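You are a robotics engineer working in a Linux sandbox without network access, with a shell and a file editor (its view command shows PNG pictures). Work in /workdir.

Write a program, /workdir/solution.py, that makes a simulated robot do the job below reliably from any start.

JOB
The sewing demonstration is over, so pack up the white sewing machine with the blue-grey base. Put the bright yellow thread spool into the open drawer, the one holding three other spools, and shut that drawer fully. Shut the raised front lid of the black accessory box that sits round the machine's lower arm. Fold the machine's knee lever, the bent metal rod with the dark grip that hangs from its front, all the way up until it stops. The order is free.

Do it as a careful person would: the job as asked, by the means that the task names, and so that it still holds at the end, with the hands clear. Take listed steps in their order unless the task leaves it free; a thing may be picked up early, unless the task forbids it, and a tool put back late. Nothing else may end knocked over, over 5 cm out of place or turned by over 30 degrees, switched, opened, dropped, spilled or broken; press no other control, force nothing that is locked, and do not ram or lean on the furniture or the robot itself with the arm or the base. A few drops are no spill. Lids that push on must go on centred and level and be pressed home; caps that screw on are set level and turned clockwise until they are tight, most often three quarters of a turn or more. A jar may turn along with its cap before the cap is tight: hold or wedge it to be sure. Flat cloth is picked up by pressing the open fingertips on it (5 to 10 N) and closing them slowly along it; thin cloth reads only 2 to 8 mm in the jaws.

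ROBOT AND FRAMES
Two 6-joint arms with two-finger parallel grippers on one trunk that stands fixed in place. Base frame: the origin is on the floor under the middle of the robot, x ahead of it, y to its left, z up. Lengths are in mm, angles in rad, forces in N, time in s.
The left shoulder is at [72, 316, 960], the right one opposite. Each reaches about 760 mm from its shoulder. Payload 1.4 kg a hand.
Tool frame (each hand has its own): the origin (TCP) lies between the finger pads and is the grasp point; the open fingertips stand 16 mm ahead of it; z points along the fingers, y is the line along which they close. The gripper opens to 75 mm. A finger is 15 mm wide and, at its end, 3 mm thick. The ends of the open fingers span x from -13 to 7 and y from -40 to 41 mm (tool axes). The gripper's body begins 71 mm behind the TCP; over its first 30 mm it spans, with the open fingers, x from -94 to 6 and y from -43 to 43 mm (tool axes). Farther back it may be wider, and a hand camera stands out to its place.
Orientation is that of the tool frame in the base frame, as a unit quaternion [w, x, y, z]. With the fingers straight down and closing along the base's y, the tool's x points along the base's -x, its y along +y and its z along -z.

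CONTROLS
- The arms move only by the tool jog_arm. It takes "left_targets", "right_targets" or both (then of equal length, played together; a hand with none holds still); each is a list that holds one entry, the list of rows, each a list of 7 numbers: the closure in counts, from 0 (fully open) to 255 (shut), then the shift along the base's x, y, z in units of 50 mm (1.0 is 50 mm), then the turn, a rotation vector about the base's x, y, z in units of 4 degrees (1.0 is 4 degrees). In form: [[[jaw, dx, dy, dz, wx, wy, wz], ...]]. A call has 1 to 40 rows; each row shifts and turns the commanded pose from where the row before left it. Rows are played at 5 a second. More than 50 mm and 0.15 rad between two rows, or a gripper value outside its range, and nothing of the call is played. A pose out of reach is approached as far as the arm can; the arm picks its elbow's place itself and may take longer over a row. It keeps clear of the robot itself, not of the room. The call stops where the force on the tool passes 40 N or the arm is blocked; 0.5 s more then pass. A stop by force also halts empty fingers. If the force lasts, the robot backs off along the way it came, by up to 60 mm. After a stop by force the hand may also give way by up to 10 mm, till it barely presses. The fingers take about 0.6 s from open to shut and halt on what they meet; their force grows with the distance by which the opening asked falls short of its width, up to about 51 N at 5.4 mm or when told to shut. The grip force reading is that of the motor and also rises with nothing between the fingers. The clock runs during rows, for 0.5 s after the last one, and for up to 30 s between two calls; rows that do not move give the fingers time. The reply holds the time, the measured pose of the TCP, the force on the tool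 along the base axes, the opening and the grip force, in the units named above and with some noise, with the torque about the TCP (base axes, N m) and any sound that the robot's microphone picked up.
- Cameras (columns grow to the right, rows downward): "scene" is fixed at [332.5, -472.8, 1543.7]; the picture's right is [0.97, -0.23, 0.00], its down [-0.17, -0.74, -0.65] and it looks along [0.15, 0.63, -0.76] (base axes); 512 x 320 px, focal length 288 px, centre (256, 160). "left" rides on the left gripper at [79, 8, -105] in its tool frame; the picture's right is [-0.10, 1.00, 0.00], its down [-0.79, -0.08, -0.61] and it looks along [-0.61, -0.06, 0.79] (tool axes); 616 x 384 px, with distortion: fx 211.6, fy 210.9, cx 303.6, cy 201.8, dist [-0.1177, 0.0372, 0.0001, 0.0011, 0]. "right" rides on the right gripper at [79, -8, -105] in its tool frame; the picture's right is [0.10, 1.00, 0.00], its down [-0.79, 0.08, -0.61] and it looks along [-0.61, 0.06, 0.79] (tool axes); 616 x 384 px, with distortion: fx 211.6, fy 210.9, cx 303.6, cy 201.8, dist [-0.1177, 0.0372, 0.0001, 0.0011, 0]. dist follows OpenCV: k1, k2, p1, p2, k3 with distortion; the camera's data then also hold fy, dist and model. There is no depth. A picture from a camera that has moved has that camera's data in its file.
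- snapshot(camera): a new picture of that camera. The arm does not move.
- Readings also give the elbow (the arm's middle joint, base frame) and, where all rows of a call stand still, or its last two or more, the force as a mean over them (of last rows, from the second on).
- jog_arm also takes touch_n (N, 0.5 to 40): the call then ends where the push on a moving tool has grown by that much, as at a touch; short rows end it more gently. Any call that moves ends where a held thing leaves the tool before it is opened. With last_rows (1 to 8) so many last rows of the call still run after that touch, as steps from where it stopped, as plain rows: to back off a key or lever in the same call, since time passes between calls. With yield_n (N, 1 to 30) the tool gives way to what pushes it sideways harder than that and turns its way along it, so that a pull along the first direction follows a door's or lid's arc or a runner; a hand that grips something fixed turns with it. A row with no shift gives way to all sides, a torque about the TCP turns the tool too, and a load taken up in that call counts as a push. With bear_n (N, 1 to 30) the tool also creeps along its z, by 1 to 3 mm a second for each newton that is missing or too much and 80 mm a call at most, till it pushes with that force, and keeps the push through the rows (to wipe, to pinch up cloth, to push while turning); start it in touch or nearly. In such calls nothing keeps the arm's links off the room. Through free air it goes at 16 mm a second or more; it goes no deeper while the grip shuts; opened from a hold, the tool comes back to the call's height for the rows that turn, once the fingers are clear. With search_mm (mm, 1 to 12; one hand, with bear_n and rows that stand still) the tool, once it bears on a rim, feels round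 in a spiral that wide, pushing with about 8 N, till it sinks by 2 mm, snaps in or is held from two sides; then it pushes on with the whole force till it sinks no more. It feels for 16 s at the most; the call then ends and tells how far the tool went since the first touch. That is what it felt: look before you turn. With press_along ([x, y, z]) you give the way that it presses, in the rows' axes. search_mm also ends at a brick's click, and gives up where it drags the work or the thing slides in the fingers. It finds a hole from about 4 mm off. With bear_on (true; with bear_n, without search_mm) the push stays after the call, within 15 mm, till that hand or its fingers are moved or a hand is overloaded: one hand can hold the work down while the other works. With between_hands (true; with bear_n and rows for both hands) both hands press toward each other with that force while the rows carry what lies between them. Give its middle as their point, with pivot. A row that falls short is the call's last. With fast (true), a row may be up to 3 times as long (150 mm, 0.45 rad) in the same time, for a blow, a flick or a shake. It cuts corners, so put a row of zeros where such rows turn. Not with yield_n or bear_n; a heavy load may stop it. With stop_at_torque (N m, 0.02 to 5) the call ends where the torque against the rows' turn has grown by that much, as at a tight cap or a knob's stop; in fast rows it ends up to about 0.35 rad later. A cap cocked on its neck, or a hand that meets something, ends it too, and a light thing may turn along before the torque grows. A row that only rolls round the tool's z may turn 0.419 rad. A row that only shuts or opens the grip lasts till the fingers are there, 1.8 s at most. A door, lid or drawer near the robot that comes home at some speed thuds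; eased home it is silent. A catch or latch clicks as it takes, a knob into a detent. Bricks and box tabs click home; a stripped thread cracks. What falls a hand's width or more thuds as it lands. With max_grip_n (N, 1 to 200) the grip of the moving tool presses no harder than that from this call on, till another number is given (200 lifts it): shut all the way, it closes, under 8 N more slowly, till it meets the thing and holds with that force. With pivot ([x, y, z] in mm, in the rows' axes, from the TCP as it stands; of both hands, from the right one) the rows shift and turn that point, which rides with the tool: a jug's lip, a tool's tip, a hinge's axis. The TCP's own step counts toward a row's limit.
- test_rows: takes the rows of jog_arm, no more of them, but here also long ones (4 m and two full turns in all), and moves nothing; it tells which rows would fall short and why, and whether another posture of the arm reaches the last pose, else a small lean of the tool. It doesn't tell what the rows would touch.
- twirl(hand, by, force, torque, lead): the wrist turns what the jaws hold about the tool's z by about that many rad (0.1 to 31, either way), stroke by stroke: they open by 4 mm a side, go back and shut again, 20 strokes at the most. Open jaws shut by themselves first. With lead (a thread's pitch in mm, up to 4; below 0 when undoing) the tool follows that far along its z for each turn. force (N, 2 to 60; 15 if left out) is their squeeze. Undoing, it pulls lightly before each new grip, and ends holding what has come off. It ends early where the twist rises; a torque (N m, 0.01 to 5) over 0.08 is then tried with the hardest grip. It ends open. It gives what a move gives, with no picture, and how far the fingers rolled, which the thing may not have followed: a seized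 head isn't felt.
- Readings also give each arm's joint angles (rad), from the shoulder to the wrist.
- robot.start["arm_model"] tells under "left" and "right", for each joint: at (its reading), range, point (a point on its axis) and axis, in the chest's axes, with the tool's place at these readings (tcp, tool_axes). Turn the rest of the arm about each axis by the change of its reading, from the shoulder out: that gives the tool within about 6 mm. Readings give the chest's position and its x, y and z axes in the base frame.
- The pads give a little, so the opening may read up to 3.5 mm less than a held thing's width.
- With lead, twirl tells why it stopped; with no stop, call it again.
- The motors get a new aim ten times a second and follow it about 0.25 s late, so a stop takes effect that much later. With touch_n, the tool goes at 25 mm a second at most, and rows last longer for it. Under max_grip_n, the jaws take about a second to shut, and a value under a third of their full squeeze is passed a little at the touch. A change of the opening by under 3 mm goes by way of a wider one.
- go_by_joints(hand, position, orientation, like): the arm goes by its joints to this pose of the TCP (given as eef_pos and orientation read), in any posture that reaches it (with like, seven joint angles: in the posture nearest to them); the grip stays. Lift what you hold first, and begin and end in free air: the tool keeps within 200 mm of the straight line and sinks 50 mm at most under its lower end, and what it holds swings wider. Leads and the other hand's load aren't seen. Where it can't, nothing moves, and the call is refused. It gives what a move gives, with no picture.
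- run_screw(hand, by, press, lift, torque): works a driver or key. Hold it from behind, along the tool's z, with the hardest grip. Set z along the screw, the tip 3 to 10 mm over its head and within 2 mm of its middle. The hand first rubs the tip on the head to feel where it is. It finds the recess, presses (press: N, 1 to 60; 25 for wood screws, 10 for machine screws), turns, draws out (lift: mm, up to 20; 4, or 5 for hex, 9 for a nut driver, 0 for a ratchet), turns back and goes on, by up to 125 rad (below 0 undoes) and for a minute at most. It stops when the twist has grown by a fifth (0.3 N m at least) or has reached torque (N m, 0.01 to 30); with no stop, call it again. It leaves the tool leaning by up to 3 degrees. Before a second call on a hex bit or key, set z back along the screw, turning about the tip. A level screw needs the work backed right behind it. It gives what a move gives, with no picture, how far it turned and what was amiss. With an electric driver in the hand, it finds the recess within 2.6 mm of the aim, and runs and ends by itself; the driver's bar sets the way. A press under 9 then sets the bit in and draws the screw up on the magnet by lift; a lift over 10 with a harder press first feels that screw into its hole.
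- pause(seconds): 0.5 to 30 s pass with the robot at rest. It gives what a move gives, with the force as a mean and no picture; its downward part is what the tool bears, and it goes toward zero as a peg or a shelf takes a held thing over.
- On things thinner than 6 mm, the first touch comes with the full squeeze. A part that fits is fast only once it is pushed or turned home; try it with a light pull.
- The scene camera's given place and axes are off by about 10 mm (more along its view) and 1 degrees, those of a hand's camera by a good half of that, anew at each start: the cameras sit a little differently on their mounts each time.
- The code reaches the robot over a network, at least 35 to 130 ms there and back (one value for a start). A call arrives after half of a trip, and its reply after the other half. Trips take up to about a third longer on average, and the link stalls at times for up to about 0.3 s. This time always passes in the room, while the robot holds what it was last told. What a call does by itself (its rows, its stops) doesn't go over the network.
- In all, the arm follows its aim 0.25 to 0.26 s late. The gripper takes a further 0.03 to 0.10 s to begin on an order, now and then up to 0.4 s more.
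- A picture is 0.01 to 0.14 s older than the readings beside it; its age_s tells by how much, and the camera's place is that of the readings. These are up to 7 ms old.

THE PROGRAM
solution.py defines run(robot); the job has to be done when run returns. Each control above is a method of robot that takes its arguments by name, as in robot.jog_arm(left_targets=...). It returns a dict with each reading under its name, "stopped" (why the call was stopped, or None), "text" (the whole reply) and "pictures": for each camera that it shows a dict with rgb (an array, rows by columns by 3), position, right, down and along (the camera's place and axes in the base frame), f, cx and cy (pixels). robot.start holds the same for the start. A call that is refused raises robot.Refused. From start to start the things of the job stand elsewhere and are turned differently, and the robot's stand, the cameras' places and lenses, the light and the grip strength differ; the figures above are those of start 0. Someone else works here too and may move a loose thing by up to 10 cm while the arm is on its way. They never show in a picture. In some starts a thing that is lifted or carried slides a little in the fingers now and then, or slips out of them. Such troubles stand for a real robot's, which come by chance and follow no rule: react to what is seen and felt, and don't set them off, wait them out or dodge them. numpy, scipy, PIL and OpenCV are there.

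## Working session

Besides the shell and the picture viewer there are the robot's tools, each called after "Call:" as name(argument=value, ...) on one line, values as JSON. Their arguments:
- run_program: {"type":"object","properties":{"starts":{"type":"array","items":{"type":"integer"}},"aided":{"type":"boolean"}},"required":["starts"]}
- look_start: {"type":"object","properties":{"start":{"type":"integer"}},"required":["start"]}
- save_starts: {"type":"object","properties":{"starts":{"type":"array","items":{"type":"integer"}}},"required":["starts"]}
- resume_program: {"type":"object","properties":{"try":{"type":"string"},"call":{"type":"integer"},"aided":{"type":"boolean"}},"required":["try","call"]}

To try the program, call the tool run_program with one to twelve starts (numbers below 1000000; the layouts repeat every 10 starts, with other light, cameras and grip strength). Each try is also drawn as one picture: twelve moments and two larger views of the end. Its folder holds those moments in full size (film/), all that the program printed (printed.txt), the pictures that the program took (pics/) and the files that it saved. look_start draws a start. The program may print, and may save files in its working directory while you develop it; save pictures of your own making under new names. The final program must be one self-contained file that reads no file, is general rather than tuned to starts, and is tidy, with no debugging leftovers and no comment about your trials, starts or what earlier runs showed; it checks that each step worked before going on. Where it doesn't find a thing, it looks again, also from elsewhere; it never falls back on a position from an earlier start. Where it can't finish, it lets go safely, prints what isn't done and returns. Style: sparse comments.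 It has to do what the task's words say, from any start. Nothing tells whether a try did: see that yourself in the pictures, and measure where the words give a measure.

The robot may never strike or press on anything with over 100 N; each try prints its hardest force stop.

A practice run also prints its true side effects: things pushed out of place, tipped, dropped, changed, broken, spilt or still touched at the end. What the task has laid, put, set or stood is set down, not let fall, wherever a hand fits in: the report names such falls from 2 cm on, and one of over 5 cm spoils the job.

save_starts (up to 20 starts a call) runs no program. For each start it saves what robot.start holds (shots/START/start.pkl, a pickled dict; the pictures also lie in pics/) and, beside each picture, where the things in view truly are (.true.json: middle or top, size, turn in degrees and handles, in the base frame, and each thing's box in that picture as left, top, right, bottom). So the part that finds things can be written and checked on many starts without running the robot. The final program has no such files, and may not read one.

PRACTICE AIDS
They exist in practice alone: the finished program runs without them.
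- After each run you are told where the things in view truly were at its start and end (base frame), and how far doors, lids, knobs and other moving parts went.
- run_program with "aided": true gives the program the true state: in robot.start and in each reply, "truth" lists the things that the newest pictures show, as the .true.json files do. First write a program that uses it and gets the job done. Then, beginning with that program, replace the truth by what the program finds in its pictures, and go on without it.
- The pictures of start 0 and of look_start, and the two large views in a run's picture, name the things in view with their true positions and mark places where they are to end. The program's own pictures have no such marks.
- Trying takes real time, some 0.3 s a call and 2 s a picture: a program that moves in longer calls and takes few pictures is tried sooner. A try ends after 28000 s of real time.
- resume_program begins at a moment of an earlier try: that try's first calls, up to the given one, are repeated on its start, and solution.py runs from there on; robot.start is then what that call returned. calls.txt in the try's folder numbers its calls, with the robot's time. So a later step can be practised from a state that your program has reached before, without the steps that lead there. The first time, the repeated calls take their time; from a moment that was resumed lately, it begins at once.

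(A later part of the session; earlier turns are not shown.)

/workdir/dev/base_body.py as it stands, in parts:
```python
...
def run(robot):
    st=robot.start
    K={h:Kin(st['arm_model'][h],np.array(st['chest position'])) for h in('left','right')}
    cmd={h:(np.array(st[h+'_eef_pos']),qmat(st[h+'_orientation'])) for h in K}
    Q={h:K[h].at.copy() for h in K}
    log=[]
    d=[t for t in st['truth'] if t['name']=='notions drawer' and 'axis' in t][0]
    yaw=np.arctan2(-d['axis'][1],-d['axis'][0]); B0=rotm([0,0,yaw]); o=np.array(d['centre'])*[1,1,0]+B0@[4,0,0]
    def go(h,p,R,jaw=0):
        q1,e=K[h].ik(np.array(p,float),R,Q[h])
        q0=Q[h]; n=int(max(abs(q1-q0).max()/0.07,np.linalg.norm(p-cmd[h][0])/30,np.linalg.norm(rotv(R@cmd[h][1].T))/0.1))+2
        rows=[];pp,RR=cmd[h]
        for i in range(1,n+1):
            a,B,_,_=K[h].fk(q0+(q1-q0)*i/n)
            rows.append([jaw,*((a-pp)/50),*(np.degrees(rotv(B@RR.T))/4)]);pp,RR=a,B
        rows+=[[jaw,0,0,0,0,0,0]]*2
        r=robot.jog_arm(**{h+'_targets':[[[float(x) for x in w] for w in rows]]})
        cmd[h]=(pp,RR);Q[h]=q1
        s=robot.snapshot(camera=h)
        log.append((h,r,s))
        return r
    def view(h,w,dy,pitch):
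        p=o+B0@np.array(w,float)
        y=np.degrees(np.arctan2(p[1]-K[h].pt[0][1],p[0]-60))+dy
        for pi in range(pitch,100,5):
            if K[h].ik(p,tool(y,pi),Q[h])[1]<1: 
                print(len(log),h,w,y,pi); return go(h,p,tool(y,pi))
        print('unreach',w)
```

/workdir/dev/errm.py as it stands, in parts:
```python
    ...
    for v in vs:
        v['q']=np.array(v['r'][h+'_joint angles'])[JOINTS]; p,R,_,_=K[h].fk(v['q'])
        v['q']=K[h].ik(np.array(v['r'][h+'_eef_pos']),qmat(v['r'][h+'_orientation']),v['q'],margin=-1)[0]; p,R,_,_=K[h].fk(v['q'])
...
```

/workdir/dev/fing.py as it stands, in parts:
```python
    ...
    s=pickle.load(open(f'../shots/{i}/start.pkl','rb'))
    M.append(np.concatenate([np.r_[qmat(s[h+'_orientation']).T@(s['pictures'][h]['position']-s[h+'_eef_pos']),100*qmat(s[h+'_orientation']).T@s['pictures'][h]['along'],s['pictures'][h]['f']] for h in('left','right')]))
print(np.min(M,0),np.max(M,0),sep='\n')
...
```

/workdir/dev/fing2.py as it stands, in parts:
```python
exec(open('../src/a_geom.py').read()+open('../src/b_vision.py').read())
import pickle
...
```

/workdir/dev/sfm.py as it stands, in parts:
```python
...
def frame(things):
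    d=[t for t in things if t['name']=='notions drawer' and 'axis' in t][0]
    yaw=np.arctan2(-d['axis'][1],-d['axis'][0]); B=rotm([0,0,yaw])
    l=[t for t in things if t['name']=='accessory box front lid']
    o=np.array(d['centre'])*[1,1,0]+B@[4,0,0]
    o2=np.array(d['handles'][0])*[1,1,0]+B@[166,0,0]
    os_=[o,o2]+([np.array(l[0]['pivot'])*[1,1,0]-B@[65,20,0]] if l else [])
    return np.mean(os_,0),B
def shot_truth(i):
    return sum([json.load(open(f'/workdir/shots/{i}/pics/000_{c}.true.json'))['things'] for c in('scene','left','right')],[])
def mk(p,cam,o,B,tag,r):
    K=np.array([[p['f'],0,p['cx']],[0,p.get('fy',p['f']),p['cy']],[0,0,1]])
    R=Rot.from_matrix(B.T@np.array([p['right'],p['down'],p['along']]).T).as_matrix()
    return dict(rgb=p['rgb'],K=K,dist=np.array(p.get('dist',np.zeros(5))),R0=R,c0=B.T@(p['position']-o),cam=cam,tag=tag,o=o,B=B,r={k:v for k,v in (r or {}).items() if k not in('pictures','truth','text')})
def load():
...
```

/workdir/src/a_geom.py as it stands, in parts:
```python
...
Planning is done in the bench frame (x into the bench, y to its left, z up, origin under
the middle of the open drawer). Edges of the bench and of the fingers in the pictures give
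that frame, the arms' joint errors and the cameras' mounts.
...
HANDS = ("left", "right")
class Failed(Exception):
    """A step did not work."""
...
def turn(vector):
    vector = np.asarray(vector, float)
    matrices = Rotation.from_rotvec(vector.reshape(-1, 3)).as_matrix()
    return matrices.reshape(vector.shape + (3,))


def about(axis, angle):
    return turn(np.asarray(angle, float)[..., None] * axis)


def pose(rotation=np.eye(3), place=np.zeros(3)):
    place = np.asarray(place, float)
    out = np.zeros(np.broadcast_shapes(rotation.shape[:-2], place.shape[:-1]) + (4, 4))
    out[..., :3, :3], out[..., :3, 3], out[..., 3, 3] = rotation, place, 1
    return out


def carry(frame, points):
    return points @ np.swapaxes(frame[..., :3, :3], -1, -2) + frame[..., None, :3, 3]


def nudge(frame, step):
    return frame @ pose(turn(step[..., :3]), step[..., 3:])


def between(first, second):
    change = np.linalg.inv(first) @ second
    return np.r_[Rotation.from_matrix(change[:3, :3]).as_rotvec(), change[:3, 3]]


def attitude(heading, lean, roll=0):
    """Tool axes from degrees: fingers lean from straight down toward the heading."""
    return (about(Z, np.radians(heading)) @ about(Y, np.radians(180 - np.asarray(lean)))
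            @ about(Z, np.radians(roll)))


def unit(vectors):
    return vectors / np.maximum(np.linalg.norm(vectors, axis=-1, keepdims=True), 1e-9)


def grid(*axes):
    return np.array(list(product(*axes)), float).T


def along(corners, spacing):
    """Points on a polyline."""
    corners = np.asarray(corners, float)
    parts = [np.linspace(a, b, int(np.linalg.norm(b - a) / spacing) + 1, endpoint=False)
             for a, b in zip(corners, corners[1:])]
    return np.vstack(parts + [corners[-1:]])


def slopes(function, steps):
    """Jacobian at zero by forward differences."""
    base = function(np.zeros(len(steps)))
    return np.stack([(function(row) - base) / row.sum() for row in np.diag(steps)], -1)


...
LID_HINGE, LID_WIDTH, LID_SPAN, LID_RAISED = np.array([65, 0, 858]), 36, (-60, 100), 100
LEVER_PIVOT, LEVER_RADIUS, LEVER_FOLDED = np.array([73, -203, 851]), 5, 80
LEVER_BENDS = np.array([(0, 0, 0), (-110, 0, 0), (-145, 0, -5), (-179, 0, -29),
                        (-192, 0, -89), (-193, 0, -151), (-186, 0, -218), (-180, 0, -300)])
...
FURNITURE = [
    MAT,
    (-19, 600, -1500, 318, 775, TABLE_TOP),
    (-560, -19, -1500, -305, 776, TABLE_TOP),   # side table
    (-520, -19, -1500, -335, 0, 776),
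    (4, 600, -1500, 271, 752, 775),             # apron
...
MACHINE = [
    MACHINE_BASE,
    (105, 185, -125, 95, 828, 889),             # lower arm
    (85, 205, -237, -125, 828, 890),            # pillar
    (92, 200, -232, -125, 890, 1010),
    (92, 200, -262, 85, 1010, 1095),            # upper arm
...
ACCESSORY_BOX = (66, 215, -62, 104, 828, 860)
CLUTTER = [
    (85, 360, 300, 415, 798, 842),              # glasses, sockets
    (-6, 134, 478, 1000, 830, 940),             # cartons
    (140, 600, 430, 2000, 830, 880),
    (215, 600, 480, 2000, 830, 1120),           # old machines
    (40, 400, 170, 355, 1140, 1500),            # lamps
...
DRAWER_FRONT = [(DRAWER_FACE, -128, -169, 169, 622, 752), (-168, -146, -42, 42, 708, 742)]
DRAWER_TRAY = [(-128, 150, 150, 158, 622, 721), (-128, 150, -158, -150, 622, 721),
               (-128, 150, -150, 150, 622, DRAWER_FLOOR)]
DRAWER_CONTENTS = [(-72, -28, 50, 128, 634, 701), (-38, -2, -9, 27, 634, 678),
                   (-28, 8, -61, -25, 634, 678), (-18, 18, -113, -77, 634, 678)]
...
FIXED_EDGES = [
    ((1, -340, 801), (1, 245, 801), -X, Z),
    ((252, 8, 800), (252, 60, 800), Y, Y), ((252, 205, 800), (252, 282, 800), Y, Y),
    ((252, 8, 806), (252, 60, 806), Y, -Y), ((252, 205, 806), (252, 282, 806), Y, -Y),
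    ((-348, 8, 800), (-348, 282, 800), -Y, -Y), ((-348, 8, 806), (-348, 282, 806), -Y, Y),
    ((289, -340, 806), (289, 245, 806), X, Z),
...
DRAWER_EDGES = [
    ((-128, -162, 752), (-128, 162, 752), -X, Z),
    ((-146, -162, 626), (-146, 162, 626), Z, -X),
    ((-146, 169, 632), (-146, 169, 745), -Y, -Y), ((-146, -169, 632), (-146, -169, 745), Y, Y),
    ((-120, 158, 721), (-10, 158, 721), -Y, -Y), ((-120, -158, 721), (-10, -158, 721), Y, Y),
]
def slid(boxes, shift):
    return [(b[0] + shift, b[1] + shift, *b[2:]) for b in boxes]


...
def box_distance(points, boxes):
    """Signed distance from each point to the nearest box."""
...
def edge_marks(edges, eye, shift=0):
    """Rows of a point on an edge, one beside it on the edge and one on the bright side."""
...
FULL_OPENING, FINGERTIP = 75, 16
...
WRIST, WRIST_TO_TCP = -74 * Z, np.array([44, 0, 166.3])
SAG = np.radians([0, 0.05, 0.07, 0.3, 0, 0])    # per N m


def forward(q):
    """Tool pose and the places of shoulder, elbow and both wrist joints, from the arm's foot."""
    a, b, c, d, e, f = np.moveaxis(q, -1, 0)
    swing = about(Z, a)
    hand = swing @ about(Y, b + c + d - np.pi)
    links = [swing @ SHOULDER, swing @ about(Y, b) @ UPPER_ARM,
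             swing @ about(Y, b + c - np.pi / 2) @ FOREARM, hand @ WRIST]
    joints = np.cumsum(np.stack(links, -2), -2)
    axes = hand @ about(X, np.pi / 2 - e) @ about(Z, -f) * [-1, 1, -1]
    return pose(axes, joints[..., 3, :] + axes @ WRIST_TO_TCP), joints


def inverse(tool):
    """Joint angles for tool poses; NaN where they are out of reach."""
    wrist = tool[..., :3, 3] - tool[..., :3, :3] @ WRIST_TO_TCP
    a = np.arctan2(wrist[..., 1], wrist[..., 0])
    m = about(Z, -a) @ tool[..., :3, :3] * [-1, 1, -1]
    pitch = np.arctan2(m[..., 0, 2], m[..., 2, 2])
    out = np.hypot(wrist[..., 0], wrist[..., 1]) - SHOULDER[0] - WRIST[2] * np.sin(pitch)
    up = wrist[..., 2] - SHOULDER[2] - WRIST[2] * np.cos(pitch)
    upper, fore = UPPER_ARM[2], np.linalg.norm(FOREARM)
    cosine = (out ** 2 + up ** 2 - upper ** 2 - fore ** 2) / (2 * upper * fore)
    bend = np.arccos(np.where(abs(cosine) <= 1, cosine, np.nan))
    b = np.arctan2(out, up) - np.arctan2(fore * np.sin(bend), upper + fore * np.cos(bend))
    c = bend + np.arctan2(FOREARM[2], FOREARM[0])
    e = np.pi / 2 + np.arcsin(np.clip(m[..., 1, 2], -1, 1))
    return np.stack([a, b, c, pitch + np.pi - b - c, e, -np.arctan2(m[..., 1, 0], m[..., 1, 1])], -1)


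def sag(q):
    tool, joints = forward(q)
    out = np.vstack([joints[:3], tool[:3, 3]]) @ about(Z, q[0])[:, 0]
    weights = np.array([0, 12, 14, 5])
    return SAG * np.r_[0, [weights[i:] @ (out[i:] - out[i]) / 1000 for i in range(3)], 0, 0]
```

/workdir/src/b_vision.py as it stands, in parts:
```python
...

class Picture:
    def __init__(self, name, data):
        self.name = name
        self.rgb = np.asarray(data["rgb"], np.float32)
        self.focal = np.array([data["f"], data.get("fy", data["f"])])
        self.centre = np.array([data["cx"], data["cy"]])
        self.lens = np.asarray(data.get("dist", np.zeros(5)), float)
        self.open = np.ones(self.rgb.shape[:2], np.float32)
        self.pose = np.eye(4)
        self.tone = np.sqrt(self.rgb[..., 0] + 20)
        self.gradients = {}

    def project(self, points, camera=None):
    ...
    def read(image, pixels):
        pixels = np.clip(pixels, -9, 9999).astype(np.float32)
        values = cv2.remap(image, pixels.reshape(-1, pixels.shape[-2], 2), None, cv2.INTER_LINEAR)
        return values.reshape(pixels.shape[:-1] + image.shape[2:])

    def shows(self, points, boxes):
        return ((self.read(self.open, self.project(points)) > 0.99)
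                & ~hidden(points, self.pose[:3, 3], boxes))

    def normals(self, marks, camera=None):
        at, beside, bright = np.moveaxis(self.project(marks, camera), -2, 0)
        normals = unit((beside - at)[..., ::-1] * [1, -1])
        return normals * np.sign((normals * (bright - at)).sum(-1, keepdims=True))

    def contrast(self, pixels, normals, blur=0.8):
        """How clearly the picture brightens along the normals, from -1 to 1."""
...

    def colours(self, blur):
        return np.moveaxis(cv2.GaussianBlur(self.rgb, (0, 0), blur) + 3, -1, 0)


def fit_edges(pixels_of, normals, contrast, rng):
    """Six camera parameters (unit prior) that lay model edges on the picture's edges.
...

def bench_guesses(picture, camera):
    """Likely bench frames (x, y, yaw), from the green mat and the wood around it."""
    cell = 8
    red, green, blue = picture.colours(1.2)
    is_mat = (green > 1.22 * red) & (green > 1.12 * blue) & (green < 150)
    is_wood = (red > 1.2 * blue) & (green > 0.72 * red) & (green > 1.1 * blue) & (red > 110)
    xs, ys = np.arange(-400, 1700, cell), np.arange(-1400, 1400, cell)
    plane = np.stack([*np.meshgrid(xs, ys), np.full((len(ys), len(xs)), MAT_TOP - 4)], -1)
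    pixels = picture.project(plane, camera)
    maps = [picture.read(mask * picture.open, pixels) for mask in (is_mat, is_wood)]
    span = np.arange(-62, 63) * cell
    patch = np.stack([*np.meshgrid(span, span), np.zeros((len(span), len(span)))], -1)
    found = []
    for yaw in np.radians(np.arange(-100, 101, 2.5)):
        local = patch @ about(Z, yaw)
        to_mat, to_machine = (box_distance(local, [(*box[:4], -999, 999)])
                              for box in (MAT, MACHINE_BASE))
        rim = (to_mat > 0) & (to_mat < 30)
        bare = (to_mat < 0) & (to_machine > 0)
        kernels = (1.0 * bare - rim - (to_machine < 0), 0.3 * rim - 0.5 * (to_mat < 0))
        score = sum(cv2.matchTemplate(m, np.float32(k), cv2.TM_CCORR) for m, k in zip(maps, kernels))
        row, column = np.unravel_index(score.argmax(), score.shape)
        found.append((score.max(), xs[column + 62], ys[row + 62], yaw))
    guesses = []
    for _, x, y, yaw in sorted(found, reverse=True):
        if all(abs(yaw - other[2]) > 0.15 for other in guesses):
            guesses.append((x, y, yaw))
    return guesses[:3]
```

View /workdir/v/a.png

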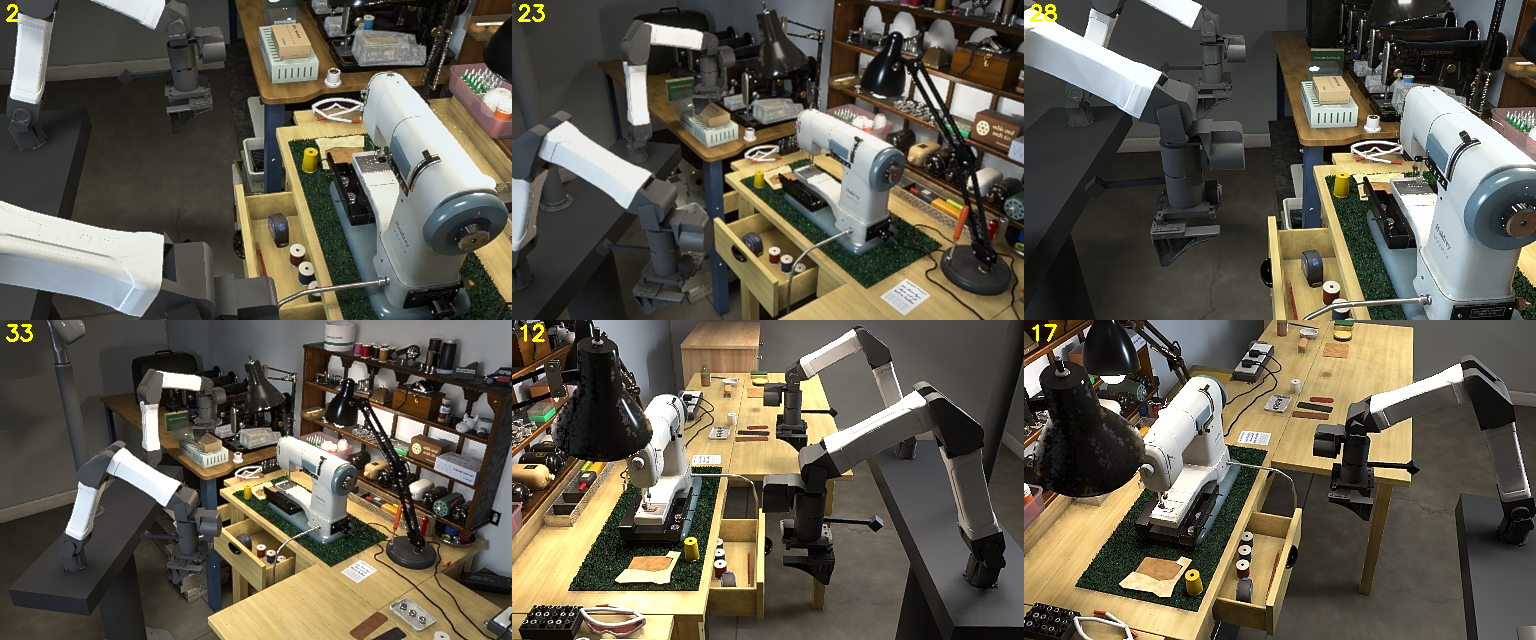

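```bash
cd /workdir/src; python3 - <<'E'
s=open('a_geom.py').read()
s=s.replace('''    """Joint angles for tool poses; NaN where they are out of reach."""''','''    """Joint angles for tool poses, and the reach that is left over (below 0: too far)."""''')
s=s.replace("bend = np.arccos(np.where(abs(cosine) <= 1, cosine, np.nan))","bend = np.arccos(np.clip(cosine, -1, 0.992))")
s=s.replace('''    return np.stack([a, b, c, pitch + np.pi - b - c, e, -np.arctan2(m[..., 1, 0], m[..., 1, 1])], -1)
''','''    f = -np.arctan2(m[..., 1, 0], m[..., 1, 1])
    return np.stack([a, b, c, pitch + np.pi - b - c, e, f], -1), upper + fore - np.hypot(out, up)
''')
s=s.replace('''SAG = np.radians([0, 0.05, 0.07, 0.3, 0, 0])    # per N m
''','''SAG = np.radians([0, 0.05, 0.07, 0.3, 0, 0])    # per N m
TRUNK = [(-200, 135, -420, 420, 820, 925), (-200, 110, -110, 110, 0, 820),
         (-200, 40, -60, 60, 925, 2000)]

# Hull of one shut finger, and the outline of the open right hand that its camera sees.
FINGER = np.vstack([
    along([(7, 24, -70), (7, 23, -51), (7, 7, -12), (7, 2, 16), (-7, 2, 16), (-46, 9, -31),
           (-64, 20, -50), (-94, 24, -55), (-94, 24, -70), (7, 24, -70)], 9),
    along([(7, 23, -51), (-94, 24, -55), (-94, 0, -55)], 14)])
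FINGER_OUTLINE = [
    [(-47.6, -39.9, -26.7), (-7.4, -37.1, 13.2), (6.6, -37.4, 15.6)],
    [(6.6, -39.6, 15.6), (6.6, -44.5, -12.2), (6.5, -60.1, -49.6), (4.2, -62, -68.9),
     (-25.2, -62.5, -68.5)],
    [(7.3, -24.8, -64), (7, -2.3, -63.9), (6.3, -2.6, -72.1)],
    [(-25.1, 61.1, -62.4), (8, 60.9, -62.6), (8, 60.6, -54.4), (7.3, 44, -12.3), (7.5, 39, 15.6)],
    [(7.4, 37.4, 15.6), (-6, 37.1, 14.1), (-43.1, 36.7, -41.2)],
]


def finger_points(opening):
    one = FINGER + opening / 2 * Y
    return [one, one * [1, -1, 1]]


def body_points():
    ring = np.array([(6, 43, 0), (-94, 43, 0), (-94, -43, 0), (6, -43, 0), (6, 43, 0)])
    return np.vstack([along(ring + z * Z, 22)[1:] for z in (-71, -86, -101)])
''')
open('a_geom.py','w').write(s)
s=open('b_vision.py').read()
s=s[:s.index('def bench_guesses')]
s=s.replace('''    def colours(self, blur):
        return np.moveaxis(cv2.GaussianBlur(self.rgb, (0, 0), blur) + 3, -1, 0)
''','''    def cover(self, points, camera):
        outline = cv2.convexHull(np.int32(np.clip(self.project(points, camera), -2000, 2000)))
        cv2.fillConvexPoly(self.open, outline, 0)
        cv2.polylines(self.open, [outline], True, 0, 5)

    def colours(self, blur):
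        return np.moveaxis(cv2.GaussianBlur(self.rgb, (0, 0), blur) + 3, -1, 0)

    def materials(self):
        red, green, blue = self.colours(1.2)
        return {"mat": (green > 1.2 * red) & (green > 1.1 * blue) & (green < 150),
                "wood": (red > 1.25 * blue) & (green > 0.7 * red) & (red > 0.95 * green) & (red > 70),
                "white": (red < 1.2 * blue) & (blue < 1.25 * red) & (green > 115),
                "black": (red < 45) & (green < 45) & (green < 1.2 * red)}
''')
s+='''def colour_model():
    """Points of the bench with the material that shows there, and their weight."""
    def fill(box, spacing):
        return grid(*[np.linspace(low, high, int((high - low) / spacing) + 3)[1:-1]
                      for low, high in zip(box[0::2], box[1::2])]).T

    mat = np.vstack([along([(200, -335, 806), (12, -335, 806), (12, 240, 806), (45, 240, 806),
                            (45, -290, 806), (120, -290, 806)], 25),
                     fill((200, 289, 110, 252, 800, 808), 45)])
    wood = np.vstack([along([(180, -362, 800), (-12, -362, 800), (-12, 270, 800), (280, 270, 800)], 30),
                      along([(-20, 154, 715), (-137, 154, 735), (-137, -154, 735), (-20, -154, 715)], 25),
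                      along([(-40, -320, 800), (-300, -320, 800)], 50)])
    white = np.vstack([fill(box, 70) for box in MACHINE[1:6]])
    return {"mat": (mat, 0.45), "wood": (wood, 0.3), "white": (white, 0.2),
            "black": (fill((62, 80, -62, 104, 835, 865), 20), 0.05)}


def bench_guesses(picture, camera, rng):
    """The likeliest bench frames, by where its colours lie in the picture."""
    model, materials = colour_model(), picture.materials()

    def frames(guesses):
        return pose(about(Z, guesses[:, 2]), guesses * [1, 1, 0])

    def agreement(guesses, blur):
        total = 0
        for name, (points, weight) in model.items():
            image = cv2.GaussianBlur(materials[name] * picture.open, (0, 0), blur)
            pixels = picture.project(carry(frames(guesses), points), camera)
            total = total + weight * picture.read(image, pixels).mean(1)
        return total

    found = []
    for yaw in np.radians(np.arange(-90, 91, 10)):
        crowd = grid(np.arange(250, 1000, 30), np.arange(-660, 661, 30), [yaw]).T
        for blur in (6, 3, 1.5):
            score = agreement(crowd, blur)
            best = crowd[np.argsort(-score)[:8]]
            crowd = rng.choice(best, 300) + rng.normal(size=(300, 3)) * [2.5, 2.5, 0.009] * blur
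        found.append((score.max(), *best[0]))
    return frames(np.array(sorted(found, reverse=True))[:3, 1:])


class Calibration:
    """Kalman filter over the bench's place and the errors of joints and camera mounts."""

    SPREADS = {"bench": [1e-4, 1e-4, 0.05, 25, 25, 2], "scene": [0.012] * 3 + [7, 7, 15],
               "joints": np.radians([0.9, 0.7, 0.7, 2.4, 2.4, 1.8]),
               "foot": [0.002] * 3 + [1.2] * 3, "mount": [0.007] * 3 + [3.5, 3.5, 8]}
    BLOCKS = ["bench", "scene"] + [f"{hand} {part}" for hand in HANDS
                                   for part in ("joints", "foot", "mount")]
    PLAY = np.radians(0.1)

    def __init__(self, bench, feet, mounts):
        self.guess, self.feet, self.mounts = bench, feet, mounts
        self.state = np.zeros(6 * len(self.BLOCKS))
        self.cov = np.diag(np.concatenate([self.SPREADS[b.split()[-1]] for b in self.BLOCKS]) ** 2)

    def span(self, block):
        return 6 * self.BLOCKS.index(block) + np.arange(6)

    def part(self, block, change=0):
        return (self.state + change)[self.span(block)]

    def base(self, change=0):
        """The robot's base frame in the bench frame."""
        return np.linalg.inv(nudge(self.guess, self.part("bench", change)))

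    def foot(self, hand, change=0):
        return self.base(change) @ nudge(self.feet[hand], self.part(hand + " foot", change))

    def mount(self, hand, change=0):
        return nudge(self.mounts[hand], self.part(hand + " mount", change))

    def true_joints(self, hand, read, change=0):
        return read + sag(read) + self.part(hand + " joints", change)

    def camera(self, picture, change=0):
        name = picture.name
        if name == "scene":
            return self.base(change) @ nudge(self.mounts[name], self.part(name, change))
        tool = forward(self.true_joints(name, picture.joints, change))[0]
        return self.foot(name, change) @ tool @ self.mount(name, change)

    def absorb(self, camera_of, picture, marks, contrast, rng):
        """Fit the marks' edges and take the result in if they match; returns the share found."""
        before = camera_of(0)
        jacobian = slopes(lambda change: between(before, camera_of(change)), [1e-4] * len(self.state))
        prior = jacobian @ self.cov @ jacobian.T
        root = np.linalg.cholesky(prior)
        best, left_over, share = fit_edges(
            lambda z: picture.project(marks[:, 0], nudge(before, root @ z)),
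            picture.normals(marks, before), contrast, rng)
        if share >= GOOD_SHARE:
            gain = self.cov @ jacobian.T @ np.linalg.inv(prior)
            for _ in range(3):
                self.state = self.state + gain @ between(camera_of(0), nudge(before, root @ best))
            self.cov = self.cov - gain @ (prior - root @ left_over @ root.T) @ gain.T
        return share

    def fit_fingers(self, pictures, rng):
        hand = pictures[0].name
        marks = []
        for corners in FINGER_OUTLINE:
            points = along(corners, 3) * [1, 1 if hand == "right" else -1, 1]
            middle = (points[1:] + points[:-1]) / 2
            marks.append(np.stack([middle, points[1:], middle + [0.3, 0.5, 0.7]], 1))
        return self.absorb(lambda change: self.mount(hand, change), pictures[0], np.vstack(marks),
                           lambda *a: np.mean([abs(p.contrast(*a)) for p in pictures], 0), rng)

    def fit_bench(self, picture, room, rng):
        """Sets the picture's pose; returns the share of the bench's edges that it shows."""
        if picture.name in HANDS:
            joints = self.span(picture.name + " joints")
            self.cov[joints, joints] += self.PLAY ** 2
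            for part in finger_points(picture.opening) + [body_points()]:
                picture.cover(part, self.mount(picture.name))
        picture.pose = self.camera(picture)
        marks = room.marks(picture.pose[:3, 3])
        marks = marks[picture.shows(marks[:, 0], room.opaque())]
        if len(marks) < 40:
            return 0
        share = self.absorb(lambda change: self.camera(picture, change), picture, marks,
                            picture.contrast, rng)
        picture.pose = self.camera(picture)
        return share

'''
s=s.replace("class Picture:\n    def __init__(self, name, data):\n        self.name = name\n","GOOD_SHARE = 0.5\n\n\nclass Picture:\n    def __init__(self, name, data, joints=None, opening=FULL_OPENING):\n        self.name, self.joints, self.opening = name, joints, opening\n")
open('b_vision.py','w').write(s)
E
cat > c_arm.py <<'E'

# ---------------------------------------------------------------- room, arms and planning

class Room:
    """What is known of the parts that move."""

    def __init__(self):
        self.drawer = 0.0       # pushed in by so much; None while that is unsure
        self.lid = LID_RAISED
        self.lever = 0.0
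        self.spool = None

    def marks(self, eye):
        marks = edge_marks(FIXED_EDGES, eye)
        if self.drawer is None:
            return marks
        return np.vstack([marks, edge_marks(DRAWER_EDGES, eye, self.drawer)])

    def drawer_boxes(self):
        if self.drawer is None:
            return [(-168, 4, -169, 169, 622, 752)]
        return slid(DRAWER_FRONT + DRAWER_TRAY + DRAWER_CONTENTS, self.drawer)

    def lid_boxes(self):
        return [(46, 70, *LID_SPAN, 856, 896)] if self.lid > 45 else []

    def opaque(self):
        return FURNITURE + MACHINE + [ACCESSORY_BOX] + self.lid_boxes() + self.drawer_boxes()

    def boxes(self, spool=True):
        boxes = self.opaque() + CLUTTER
        if spool and self.spool is not None:
            points = carry(self.spool, SPOOL)
            boxes.append(np.stack([points.min(0), points.max(0)], 1).ravel())
        return boxes


def rod_distance(points, angle):
    """Distance to the knee lever; the angle may differ from one set of points to the next."""
    local = (points - LEVER_PIVOT) @ about(Y, np.radians(angle))
    nearest = np.full(local.shape[:-1], 99.0)
    close = abs(local[..., 1]) < 110
    local = local[close]
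    gaps = []
    for start, end in zip(LEVER_BENDS, LEVER_BENDS[1:]):
        share = np.clip((local - start) @ (end - start) / ((end - start) ** 2).sum(), 0, 1)
        gaps.append(np.linalg.norm(local - start - share[:, None] * (end - start), axis=-1))
    gaps[-1] = gaps[-1] - 7
    nearest[close] = np.min(gaps, 0) - LEVER_RADIUS
    return nearest


def search(score, low, high, rng, count=300, rounds=6):
    """Evolutionary search for the parameters with the best score."""
    low, high = np.asarray(low, float), np.asarray(high, float)
    crowd = rng.uniform(low, high, (3 * count, len(low)))
    values = score(crowd)
    for _ in range(rounds):
        order = np.argsort(-values)[:max(count // 10, 8)]
        crowd, values = crowd[order], values[order]
        a, b, c = (rng.choice(crowd, count) for _ in range(3))
        fresh = a + rng.uniform(0, 0.8, (count, 1)) * (b - c)
        fresh += rng.normal(size=fresh.shape) * (high - low) * rng.uniform(0, 0.3, (count, 1)) ** 2
        fresh = np.clip(fresh, low, high)
        crowd, values = np.vstack([crowd, fresh]), np.r_[values, score(fresh)]
    return crowd[values.argmax()], values.max()


def given_pose(data):
    axes = np.transpose([data["right"], data["down"], data["along"]])
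    return pose(Rotation.from_matrix(axes).as_matrix(), data["position"])


class Arm:
    """Drives one arm along joint paths, leading its joints by what their friction holds back."""

    REAL_JOINTS = [0, 1, 3, 4, 5, 6]
    FRICTION = np.radians([0.27, 0.47, 0.5, 0.55, 0.42, 0.35])

    def __init__(self, robot, hand):
        self.robot, self.hand = robot, hand
        model = robot.start["arm_model"][hand]
        mirror = np.sign(model["axis"][0][2])
        self.signs = np.array([mirror, 1, 1, 1, mirror, mirror])
        self.foot = pose(place=np.add(model["point"][0], robot.start["chest position"]))
        self.limits = np.sort([self.convert(end) for end in np.transpose(model["range"])], 0)
        self.take(robot.start)
        self.command = self.read_pose()
        self.mount = np.linalg.inv(self.command) @ given_pose(robot.start["pictures"][hand])
        self.aim = self.joints.copy()
        self.jaws = FULL_OPENING
        self.load = None

    def convert(self, readings):
        middle = np.array([0, 0, 0, 0, np.pi / 2, 0])
        return (np.asarray(readings)[self.REAL_JOINTS] - middle) * self.signs + middle

    def take(self, reply):
        self.reply = reply
        self.joints = self.convert(reply[self.hand + "_joint angles"])
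        self.opening = reply[self.hand + "_gripper_width"]
        self.force = np.array(reply.get(self.hand + "_mean force", reply[self.hand + "_wrist_force"]))

    def read_pose(self):
        axes = Rotation.from_quat(np.roll(self.reply[self.hand + "_orientation"], -1)).as_matrix()
        return pose(axes, self.reply[self.hand + "_eef_pos"])

    def play(self, aims, stride, rest=1, **options):
        """Command the joint aims in turn, at most stride mm a row. False if it was stopped."""
        aims = np.vstack([self.aim, aims])
        fine = np.vstack([np.linspace(a, b, 12) for a, b in zip(aims, aims[1:])])
        tools = forward(fine)[0]
        spin = Rotation.from_matrix(tools[1:, :3, :3] @ tools[:-1, :3, :3].swapaxes(1, 2)).magnitude()
        shift = np.linalg.norm(np.diff(tools[:, :3, 3], axis=0), axis=1)
        way = np.r_[0, np.cumsum(np.maximum(shift, 280 * spin) + 1e-6)]
        stops = np.linspace(0, way[-1], int(way[-1] / stride) + 2)[1:]
        if stride > 12 and len(stops) > 1:
            stops = np.r_[stops[:-1], way[-1] - stops[0] * np.array([0.45, 0.15, 0])]
        steps = np.transpose([np.interp(stops, way, column) for column in fine.T])
        steps = np.vstack([steps] + [steps[-1]] * rest)
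        closure = float(np.clip(255 * (1 - self.jaws / FULL_OPENING), 0, 255))
        for first in range(0, len(steps), 40):
            rows = []
            for self.aim in steps[first:first + 40]:
                target = self.foot @ forward(self.aim)[0]
                spin = Rotation.from_matrix(target[:3, :3] @ self.command[:3, :3].T).as_rotvec()
                shift = target[:3, 3] - self.command[:3, 3]
                rows.append([closure, *np.r_[shift / 50, np.degrees(spin) / 4].round(6).tolist()])
                self.command = target
            self.take(self.robot.jog_arm(**{self.hand + "_targets": [rows]}, **options))
            if self.reply["stopped"]:
                self.command, self.aim = self.read_pose(), self.joints.copy()
                return False
        return True

    def follow(self, path, stride):
        """Follow joint readings; each joint is led in the way that it moves."""
        moves = np.diff(np.vstack([self.joints, path]), axis=0)
        lead = self.FRICTION * np.clip(moves / np.radians(0.15), -1, 1)
        return self.play(np.hstack([path - 0.8 * moves + lead, path + lead]).reshape(-1, 6), stride)

    def settle(self, goal, tolerance=1.5):
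        for _ in range(4):
            miss = between(forward(self.joints)[0], forward(goal)[0])
            if np.linalg.norm(miss * [100, 100, 100, 1, 1, 1]) < tolerance:
                break
            error, held = goal - self.joints, self.aim - self.joints
            lead = np.sign(error) * np.clip(held * np.sign(error), 0.8 * self.FRICTION, 3 * self.FRICTION)
            self.play([np.where(abs(error) > np.radians(0.08), goal + lead, self.aim)], 8)

    def grip(self, opening, **options):
        self.jaws = opening
        self.play([self.aim], 8, rest=5, **options)


class Rig:
    """Both arms and the cameras, worked in the bench frame."""

    def __init__(self, robot):
        self.robot = robot
        self.rng = np.random.default_rng(0)
        self.arms = {hand: Arm(robot, hand) for hand in HANDS}
        self.room = Room()
        self.calibration = None

    def joints(self, hand):
        return self.calibration.true_joints(hand, self.arms[hand].joints)

    def tool(self, hand, q=None):
        return self.calibration.foot(hand) @ forward(self.joints(hand) if q is None else q)[0]

    def solve(self, hand, tools):
        """Joints for tool poses, and by how many mm each pose is beyond the arm."""
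        q, spare = inverse(np.linalg.inv(self.calibration.foot(hand)) @ tools)
        low, high = self.arms[hand].limits + self.calibration.part(hand + " joints")
        beyond = np.maximum(np.maximum(low - q, q - high) + 0.05, 0).sum(-1)
        return q, np.maximum(2 - spare, 0) + 150 * beyond

    def heading(self, hand, place):
        way = np.asarray(place) - self.calibration.foot(hand)[:3, 3]
        return np.degrees(np.arctan2(way[..., 1], way[..., 0]))

    def balls(self, hand, q):
        """Centres and radii of balls that cover the arm, the gripper's motor and the camera."""
        foot = self.calibration.foot(hand)
        tool, joints = forward(q)
        shoulder, elbow, wrist, knuckle = np.moveaxis(joints, -2, 0)
        ahead = np.cross(about(Z, q[..., 0]) @ Y, unit(wrist - knuckle))
        arm = [knuckle, knuckle + 50 * ahead, wrist, (shoulder + elbow) / 2]
        arm += [wrist + share * (elbow - wrist) for share in (0.25, 0.5, 0.75, 1)]
        camera = self.arms[hand].mount[:3, 3] + [6, 0, -8]
        on_tool = np.vstack([(-44, 0, -115), (-44, 0, -140), np.linspace(camera, (-10, 0, -120), 8)])
        centres = np.concatenate([np.stack(arm, -2), carry(tool, on_tool)], -2)
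        return carry(foot, centres), np.array([40, 45, 45, 55, 55, 55, 55, 60, 45, 35, 19] + [7] * 7)

    def shape(self, hand, q, opening, load=None):
        parts = finger_points(opening) + [body_points()]
        if load is not None:
            parts.append(carry(load, SPOOL))
        skin = carry(self.tool(hand, q), np.vstack(parts))
        centres, radii = self.balls(hand, q)
        return np.concatenate([skin, centres], -2), np.r_[np.zeros(skin.shape[-2]), radii]

    def clearance(self, hand, q, opening, boxes, load=None, lever=True):
        points, radii = self.shape(hand, q, opening, load)
        gap = box_distance(points, boxes)
        if lever:
            gap = np.minimum(gap, rod_distance(points, self.room.lever))
        centres, sizes = points[..., radii > 0, :], radii[radii > 0]
        centres = np.concatenate([centres, carry(self.tool(hand, q), PALM)], -2)
        sizes = np.r_[sizes, PALM_RADII]
        other = HANDS[hand == "left"]
        others, other_sizes = self.balls(other, self.joints(other))
        others, other_sizes = np.vstack([others, carry(self.tool(other), PALM)]), np.r_[other_sizes, PALM_RADII]
        apart = np.linalg.norm(centres[..., None, :] - others, axis=-1) - other_sizes - 15
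        own = box_distance(carry(np.linalg.inv(self.calibration.base()), centres), TRUNK)
        return np.minimum((gap - radii).min(-1), (np.minimum(apart.min(-1), own) - sizes).min(-1))

    def merit(self, hand, tools, opening, boxes, enough, **options):
        """Clearance of tool poses, up to what is enough, less a charge for being out of reach."""
        q, beyond = self.solve(hand, tools)
        value = np.zeros(beyond.shape)
        near = beyond < 25
        if near.any():
            value[near] = np.minimum(self.clearance(hand, q[near], opening, boxes, **options), enough)
        return value - 3 * beyond

    def drive(self, hand, path, stride, settle=False):
        arm = self.arms[hand]
        path = np.array([2 * q - self.calibration.true_joints(hand, q) for q in path])
        if not arm.follow(path, stride):
            raise Failed(f"the {hand} arm was stopped: {arm.reply['stopped']}")
        if settle:
            arm.settle(path[-1])

    def line(self, hand, goal, stride=10, settle=True):
        start = self.tool(hand)
        step = between(start, goal)
        shares = np.linspace(0, 1, int(np.linalg.norm(step * [200, 200, 200, 1, 1, 1]) / 15) + 2)[1:]
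        self.drive(hand, self.solve(hand, nudge(start, shares[:, None] * step))[0], stride, settle)

    def travel(self, hand, goal, stride=32, cost=None, settle=False):
        """Go to a tool pose through free air, by two points on the way where that is needed."""
        arm = self.arms[hand]
        start, end = self.joints(hand), self.solve(hand, goal)[0]
        boxes, opening = self.room.boxes(), max(arm.opening, arm.jaws)

        def routes(detours, count):
            knots = np.linspace(start, end, 4) + np.pad(detours.reshape(-1, 2, 6), ((0, 0), (1, 1), (0, 0)))
            blend = np.maximum(1 - abs(np.linspace(0, 3, 3 * count + 1)[:, None] - np.arange(4)), 0)
            return blend @ knots

        def gaps(q):
            return self.clearance(hand, q, opening, boxes, arm.load)

        def score(detours):
            q = routes(detours, 6)
            low, high = arm.limits + np.array([[0.08, 0.08, 0.33, 0.08, 0.08, 0.08], [-0.08] * 6])
            beyond = np.maximum(np.maximum(low - q, q - high), 0).sum((1, 2))
            value = -(np.maximum(30 - gaps(q), 0) ** 3).mean(1) / 100 - 300 * beyond
            value -= 10 * np.linalg.norm(np.diff(q, axis=1), axis=2).sum(1)
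            return value - (cost(self.tool(hand, q)).mean(1) if cost else 0)

        detour = np.zeros(12)
        direct = gaps(routes(detour, 20))[0]
        ends = min(direct[0], direct[-1])
        if cost or direct.min() < min(25, ends - 1):
            for width in (0.25, 0.5, 0.9):
                detour, _ = search(score, [-width] * 12, [width] * 12, self.rng, 50, 9)
                if gaps(routes(detour, 20)).min() > min(8, ends - 3):
                    break
            else:
                raise Failed(f"no free way for the {hand} arm")
        self.drive(hand, routes(detour, 1)[0, 1:], stride, settle)

    def park(self, hand):
        outward = np.sign(self.arms[hand].foot[1, 3])
        q = np.array([[outward * swing, -0.35, 1.75, 1.3, np.pi / 2, 0] for swing in (0.5, 0.3, 0.1, 0.8)])
        gap = self.clearance(hand, q, FULL_OPENING, self.room.boxes())
        goal = q[np.minimum(gap, 50).argmax()]
        if abs(goal - self.joints(hand)).max() > 0.1:
            self.travel(hand, self.tool(hand, goal))

    def snapshot(self, name):
        data = self.robot.snapshot(camera=name)["pictures"][name]
        if name == "scene":
            return Picture(name, data)
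        return Picture(name, data, self.arms[name].joints, self.arms[name].opening)

    def look(self, name):
        picture = self.snapshot(name)
        picture.share = self.calibration.fit_bench(picture, self.room, self.rng)
        return picture

    def viewpoint(self, hand, eye, target, roll=0):
        """A tool pose that puts the camera near the eye with the target clear of the fingers."""
        def tools(p):
            way = np.asarray(target) - p[:, :3]
            lean = np.degrees(np.arctan2(np.hypot(way[:, 0], way[:, 1]), -way[:, 2])) - p[:, 3]
            axes = attitude(np.degrees(np.arctan2(way[:, 1], way[:, 0])), lean)
            axes = turn(unit(way) * np.radians(roll)) @ axes
            return pose(axes, p[:, :3] - axes @ self.arms[hand].mount[:3, 3])

        def score(p):
            return (self.merit(hand, tools(p), FULL_OPENING, self.room.boxes(), 45)
                    - 0.1 * np.linalg.norm(p[:, :3] - eye, axis=1) - 0.3 * abs(p[:, 3] - 20))

        best, value = search(score, [*np.subtract(eye, 250), 10], [*np.add(eye, 250), 30], self.rng, 100, 8)
        return tools(best[None])[0], value

    def find_bench(self, picture):
        arm = self.arms.get(picture.name)
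        mounts = {hand: arm.mount for hand, arm in self.arms.items()}
        mounts["scene"] = given_pose(self.robot.start["pictures"]["scene"])
        feet = {hand: arm.foot for hand, arm in self.arms.items()}
        camera = arm.foot @ forward(picture.joints)[0] @ arm.mount if arm else mounts["scene"]
        options = [Calibration(guess, feet, mounts) for guess in bench_guesses(picture, camera, self.rng)]
        shares = [option.fit_bench(picture, self.room, self.rng) for option in options]
        if max(shares) >= GOOD_SHARE:
            self.calibration = options[int(np.argmax(shares))]
        return max(shares)

E
cat >> a_geom.py <<'E'
PALM, PALM_RADII = np.array([(-40, 0, -65), (-5, 0, -15)]), np.array([80, 50])
SPOOL_PROFILE = [(17.5, -25), (17.5, -23), (13.5, 25)]
SPOOL = np.array([(r * np.cos(a), r * np.sin(a), z) for r, z in SPOOL_PROFILE
                  for a in np.linspace(0, 2 * np.pi, 20, endpoint=False)])

E
cd ../dev; cat > lib.py <<'E'
import glob,pickle,time,sys
sys.path.insert(0,'/workdir/dev')
import sfm
exec(''.join(open(f).read() for f in sorted(glob.glob('/workdir/src/?_*.py'))))
np.set_printoptions(precision=1,suppress=True,linewidth=170)
class Fake:
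    def __init__(s,st): s.start=st
def truebench(i):
    o,B=sfm.frame(sfm.shot_truth(i%10)); return pose(B,o)
E
cat > t2.py <<'E'
from lib import *
for i in range(int(sys.argv[1]),int(sys.argv[2])):
    s=pickle.load(open(f'../shots/{i}/start.pkl','rb')); rig=Rig(Fake(s)); t=time.time()
    sh=rig.find_bench(Picture('scene',s['pictures']['scene']))
    print(i,round(sh,2),(between(truebench(i),np.linalg.inv(rig.calibration.base()))*[57,57,57,1,1,1])[2:5] if rig.calibration else None,end=' | ')
print(time.time()-t)
E
python3 t2.py 0 40
```

```text
0 0.81 [  0.6 -10.6  -5.9] | 1 0.82 [ 0.4 -1.8 -9.6] | 2 0.73 [  1.  -12.6  14.6] | 3 0.83 [ -0.1  -7.3 -15.6] | 4 0.85 [ 0.9 -4.7 15.4] | 5 0.64 [ 1.5 -5.   0.8] | 6 0.84 [0.3 5.9 5.7] | 7 0.7 [ 0.2  1.8 19.8] | 8 0.73 [-0.7  3.   3.6] | 9 0.7 [  0.8 -18.9  11.6] | 10 0.85 [  0.6 -15.2   4.2] | 11 0.77 [ 0.   1.3 -4. ] | 12 0.75 [ 1.  11.5 26.8] | 13 0.83 [ 0.6  3.9 19.6] | 14 0.77 [-0.6  7.6 -9.3] | 15 0.73 [ 0.1 16.2 13.5] | 16 0.85 [  1.2 -11.5  12. ] | 17 0.82 [ -0.3 -12.4 -11. ] | 18 0.75 [-0.1  2.7  7. ] | 19 0.75 [0.4 0.  3.2] | 20 0.83 [  0.9 -16.5   8.9] | 21 0.76 [0.4 5.9 0.3] | 22 0.77 [0.2 0.8 1.8] | 23 0.85 [  0.5 -13.2   1.9] | 24 0.8 [-1.   0.7 -4.7] | 25 0.55 [  0.8  -5.3 -27.2] | 26 0.85 [-0.   9.8  9.2] | 27 0.72 [  0.7 -12.8   7.2] | 28 0.72 [ -0.5   5.1 -14.2] | 29 0.54 [-0.  -1.  44.6] | 30 0.86 [ 1.4  7.9 16. ] | 31 0.74 [ 0.5  5.5 21.4] | 32 0.67 [-0.2 -7.6  6.4] | 33 0.87 [  1.2 -26.6  -2.5] | 34 0.87 [ 0.3 -6.4 -1. ] | 35 0.68 [  0.2 -12.    9. ] | 36 0.88 [-0.8 17.9 -6.4] | 37 0.65 [-0.2 -4.2  8.6] | 38 0.71 [0.1 1.7 6.2] | 39 0.77 [  0.4 -13.7  16.6] | 1.2355427742004395
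```

```bash
cd /workdir; cat > dev/logger.py <<'E'


import pickle, time, traceback
np.set_printoptions(precision=1, suppress=True, linewidth=170)
_log = []
_out = open("dbg.txt", "w")
def dbg(*a):
    print(len([e for e in _log if e[0] != "note"]), *a, file=_out, flush=True)
def note(tag, data):
    _log.append(("note", tag, pickle.loads(pickle.dumps(data))))
class _Proxy:
    def __init__(self, robot):
        self.r, self.start, self.Refused = robot, robot.start, robot.Refused
    def __getattr__(self, name):
        def call(**k):
            r = getattr(self.r, name)(**k)
            _log.append((name, k, r))
            extra = {a: b for a, b in r.items() if a not in ("text", "t", "pictures", "truth", "taken", "stopped") and not a.startswith(("left_", "right_", "chest", "left joints", "right joints"))}
            if r.get("stopped") or extra: dbg("   !!", r.get("t"), r.get("stopped"), extra)
            return r
        return call
_fit_bench = Calibration.fit_bench
def _fb(self, picture, room, rng):
    before = self.camera(picture)
    share = _fit_bench(self, picture, room, rng)
    d = between(before, picture.pose)
    dbg("   look", picture.name, round(float(share), 2), "moved", np.degrees(d[:3]), d[3:])
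    note("pic", dict(name=picture.name, rgb=picture.rgb.astype(np.uint8), pose=picture.pose, before=before, share=share, joints=picture.joints, opening=picture.opening, room=dict(vars(room)), mount=self.mount(picture.name) if picture.name in HANDS else None))
    return share
Calibration.fit_bench = _fb
_run = run
def run(robot):
    t = time.process_time()
    try:
        _run(_Proxy(robot))
    except Exception:
        print(traceback.format_exc()[-900:])
    dbg("cpu", time.process_time() - t)
    pickle.dump((robot.start, _log), open("log.pkl", "wb"))
E
cat > dev/x1.py <<'E'

def calibrate(rig, hand):
    s = 1 if hand == "left" else -1
    pictures = []
    for eye, target, roll in (((-300, 170 * s, 1060), (-20, 0, 770), 0), ((-200, 30 * s, 1100), (-20, -60 * s, 770), 35),
                              ((-330, 40 * s, 960), (-20, 40 * s, 740), -25), ((-170, 90 * s, 1020), (-30, 30 * s, 740), 0)):
        tool, value = rig.viewpoint(hand, eye, target, roll * s)
        dbg("view", tool[:3, 3], value)
        rig.travel(hand, tool)
        pictures.append(rig.snapshot(hand))
    dbg("fingers", rig.calibration.fit_fingers(pictures, rig.rng), rig.calibration.part(hand + " mount") * [57, 57, 57, 1, 1, 1])
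    for p in pictures:
        rig.calibration.fit_bench(p, rig.room, rig.rng)
    dbg("joints", np.degrees(rig.calibration.part(hand + " joints")), "bench", np.linalg.inv(rig.calibration.base())[:3, 3])


def begin(robot):
    rig = Rig(robot)
    rig.find_bench(Picture("scene", robot.start["pictures"]["scene"]))
    for hand in HANDS:
        rig.line(hand, pose(place=Z * max(1040 - rig.tool(hand)[2, 3], 20)) @ rig.tool(hand), 30, False)
        rig.park(hand)
    return rig

E
cat > dev/x2.py <<'E'
def run(robot):
    rig = begin(robot)
    for hand in HANDS:
        calibrate(rig, hand)
        s = 1 if hand == "left" else -1
        for place, lean, roll in (((-40, 100 + 60 * s, 900), 70, 0), ((-75, -20 + 50 * s, 830), 25, 80), ((-200, 70 * s, 720), 70, 0)):
            def tools(p):
                return pose(attitude(rig.heading(hand, place), p[:, 3], roll), place + p[:, :3])
            best, v = search(lambda p: rig.merit(hand, tools(p), 75, rig.room.boxes(), 25) - 0.1 * abs(p[:, 3] - lean) - 0.2 * np.linalg.norm(p[:, :3], axis=1), [-200, -200, -50, 0], [50, 200, 200, 100], rig.rng, 100)
            goal = tools(best[None])[0]
            rig.travel(hand, goal)
            dbg("travel err", goal[:3, 3], rig.tool(hand)[:3, 3] - goal[:3, 3])
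            for d in ((0, 0, 0), (-15, 0, 0), (0, 8, 10)):
                g = pose(place=d) @ goal
                rig.line(hand, g)
                dbg("line err", rig.tool(hand)[:3, 3] - g[:3, 3])
            rig.look(hand)
        rig.park(hand)
E
cat > mk.sh <<'E'
#!/bin/bash
cd /workdir; cat src/?_*.py "$@" dev/logger.py > solution.py
E
chmod +x mk.sh; ./mk.sh dev/x1.py dev/x2.py
```

```text
(no output)
```

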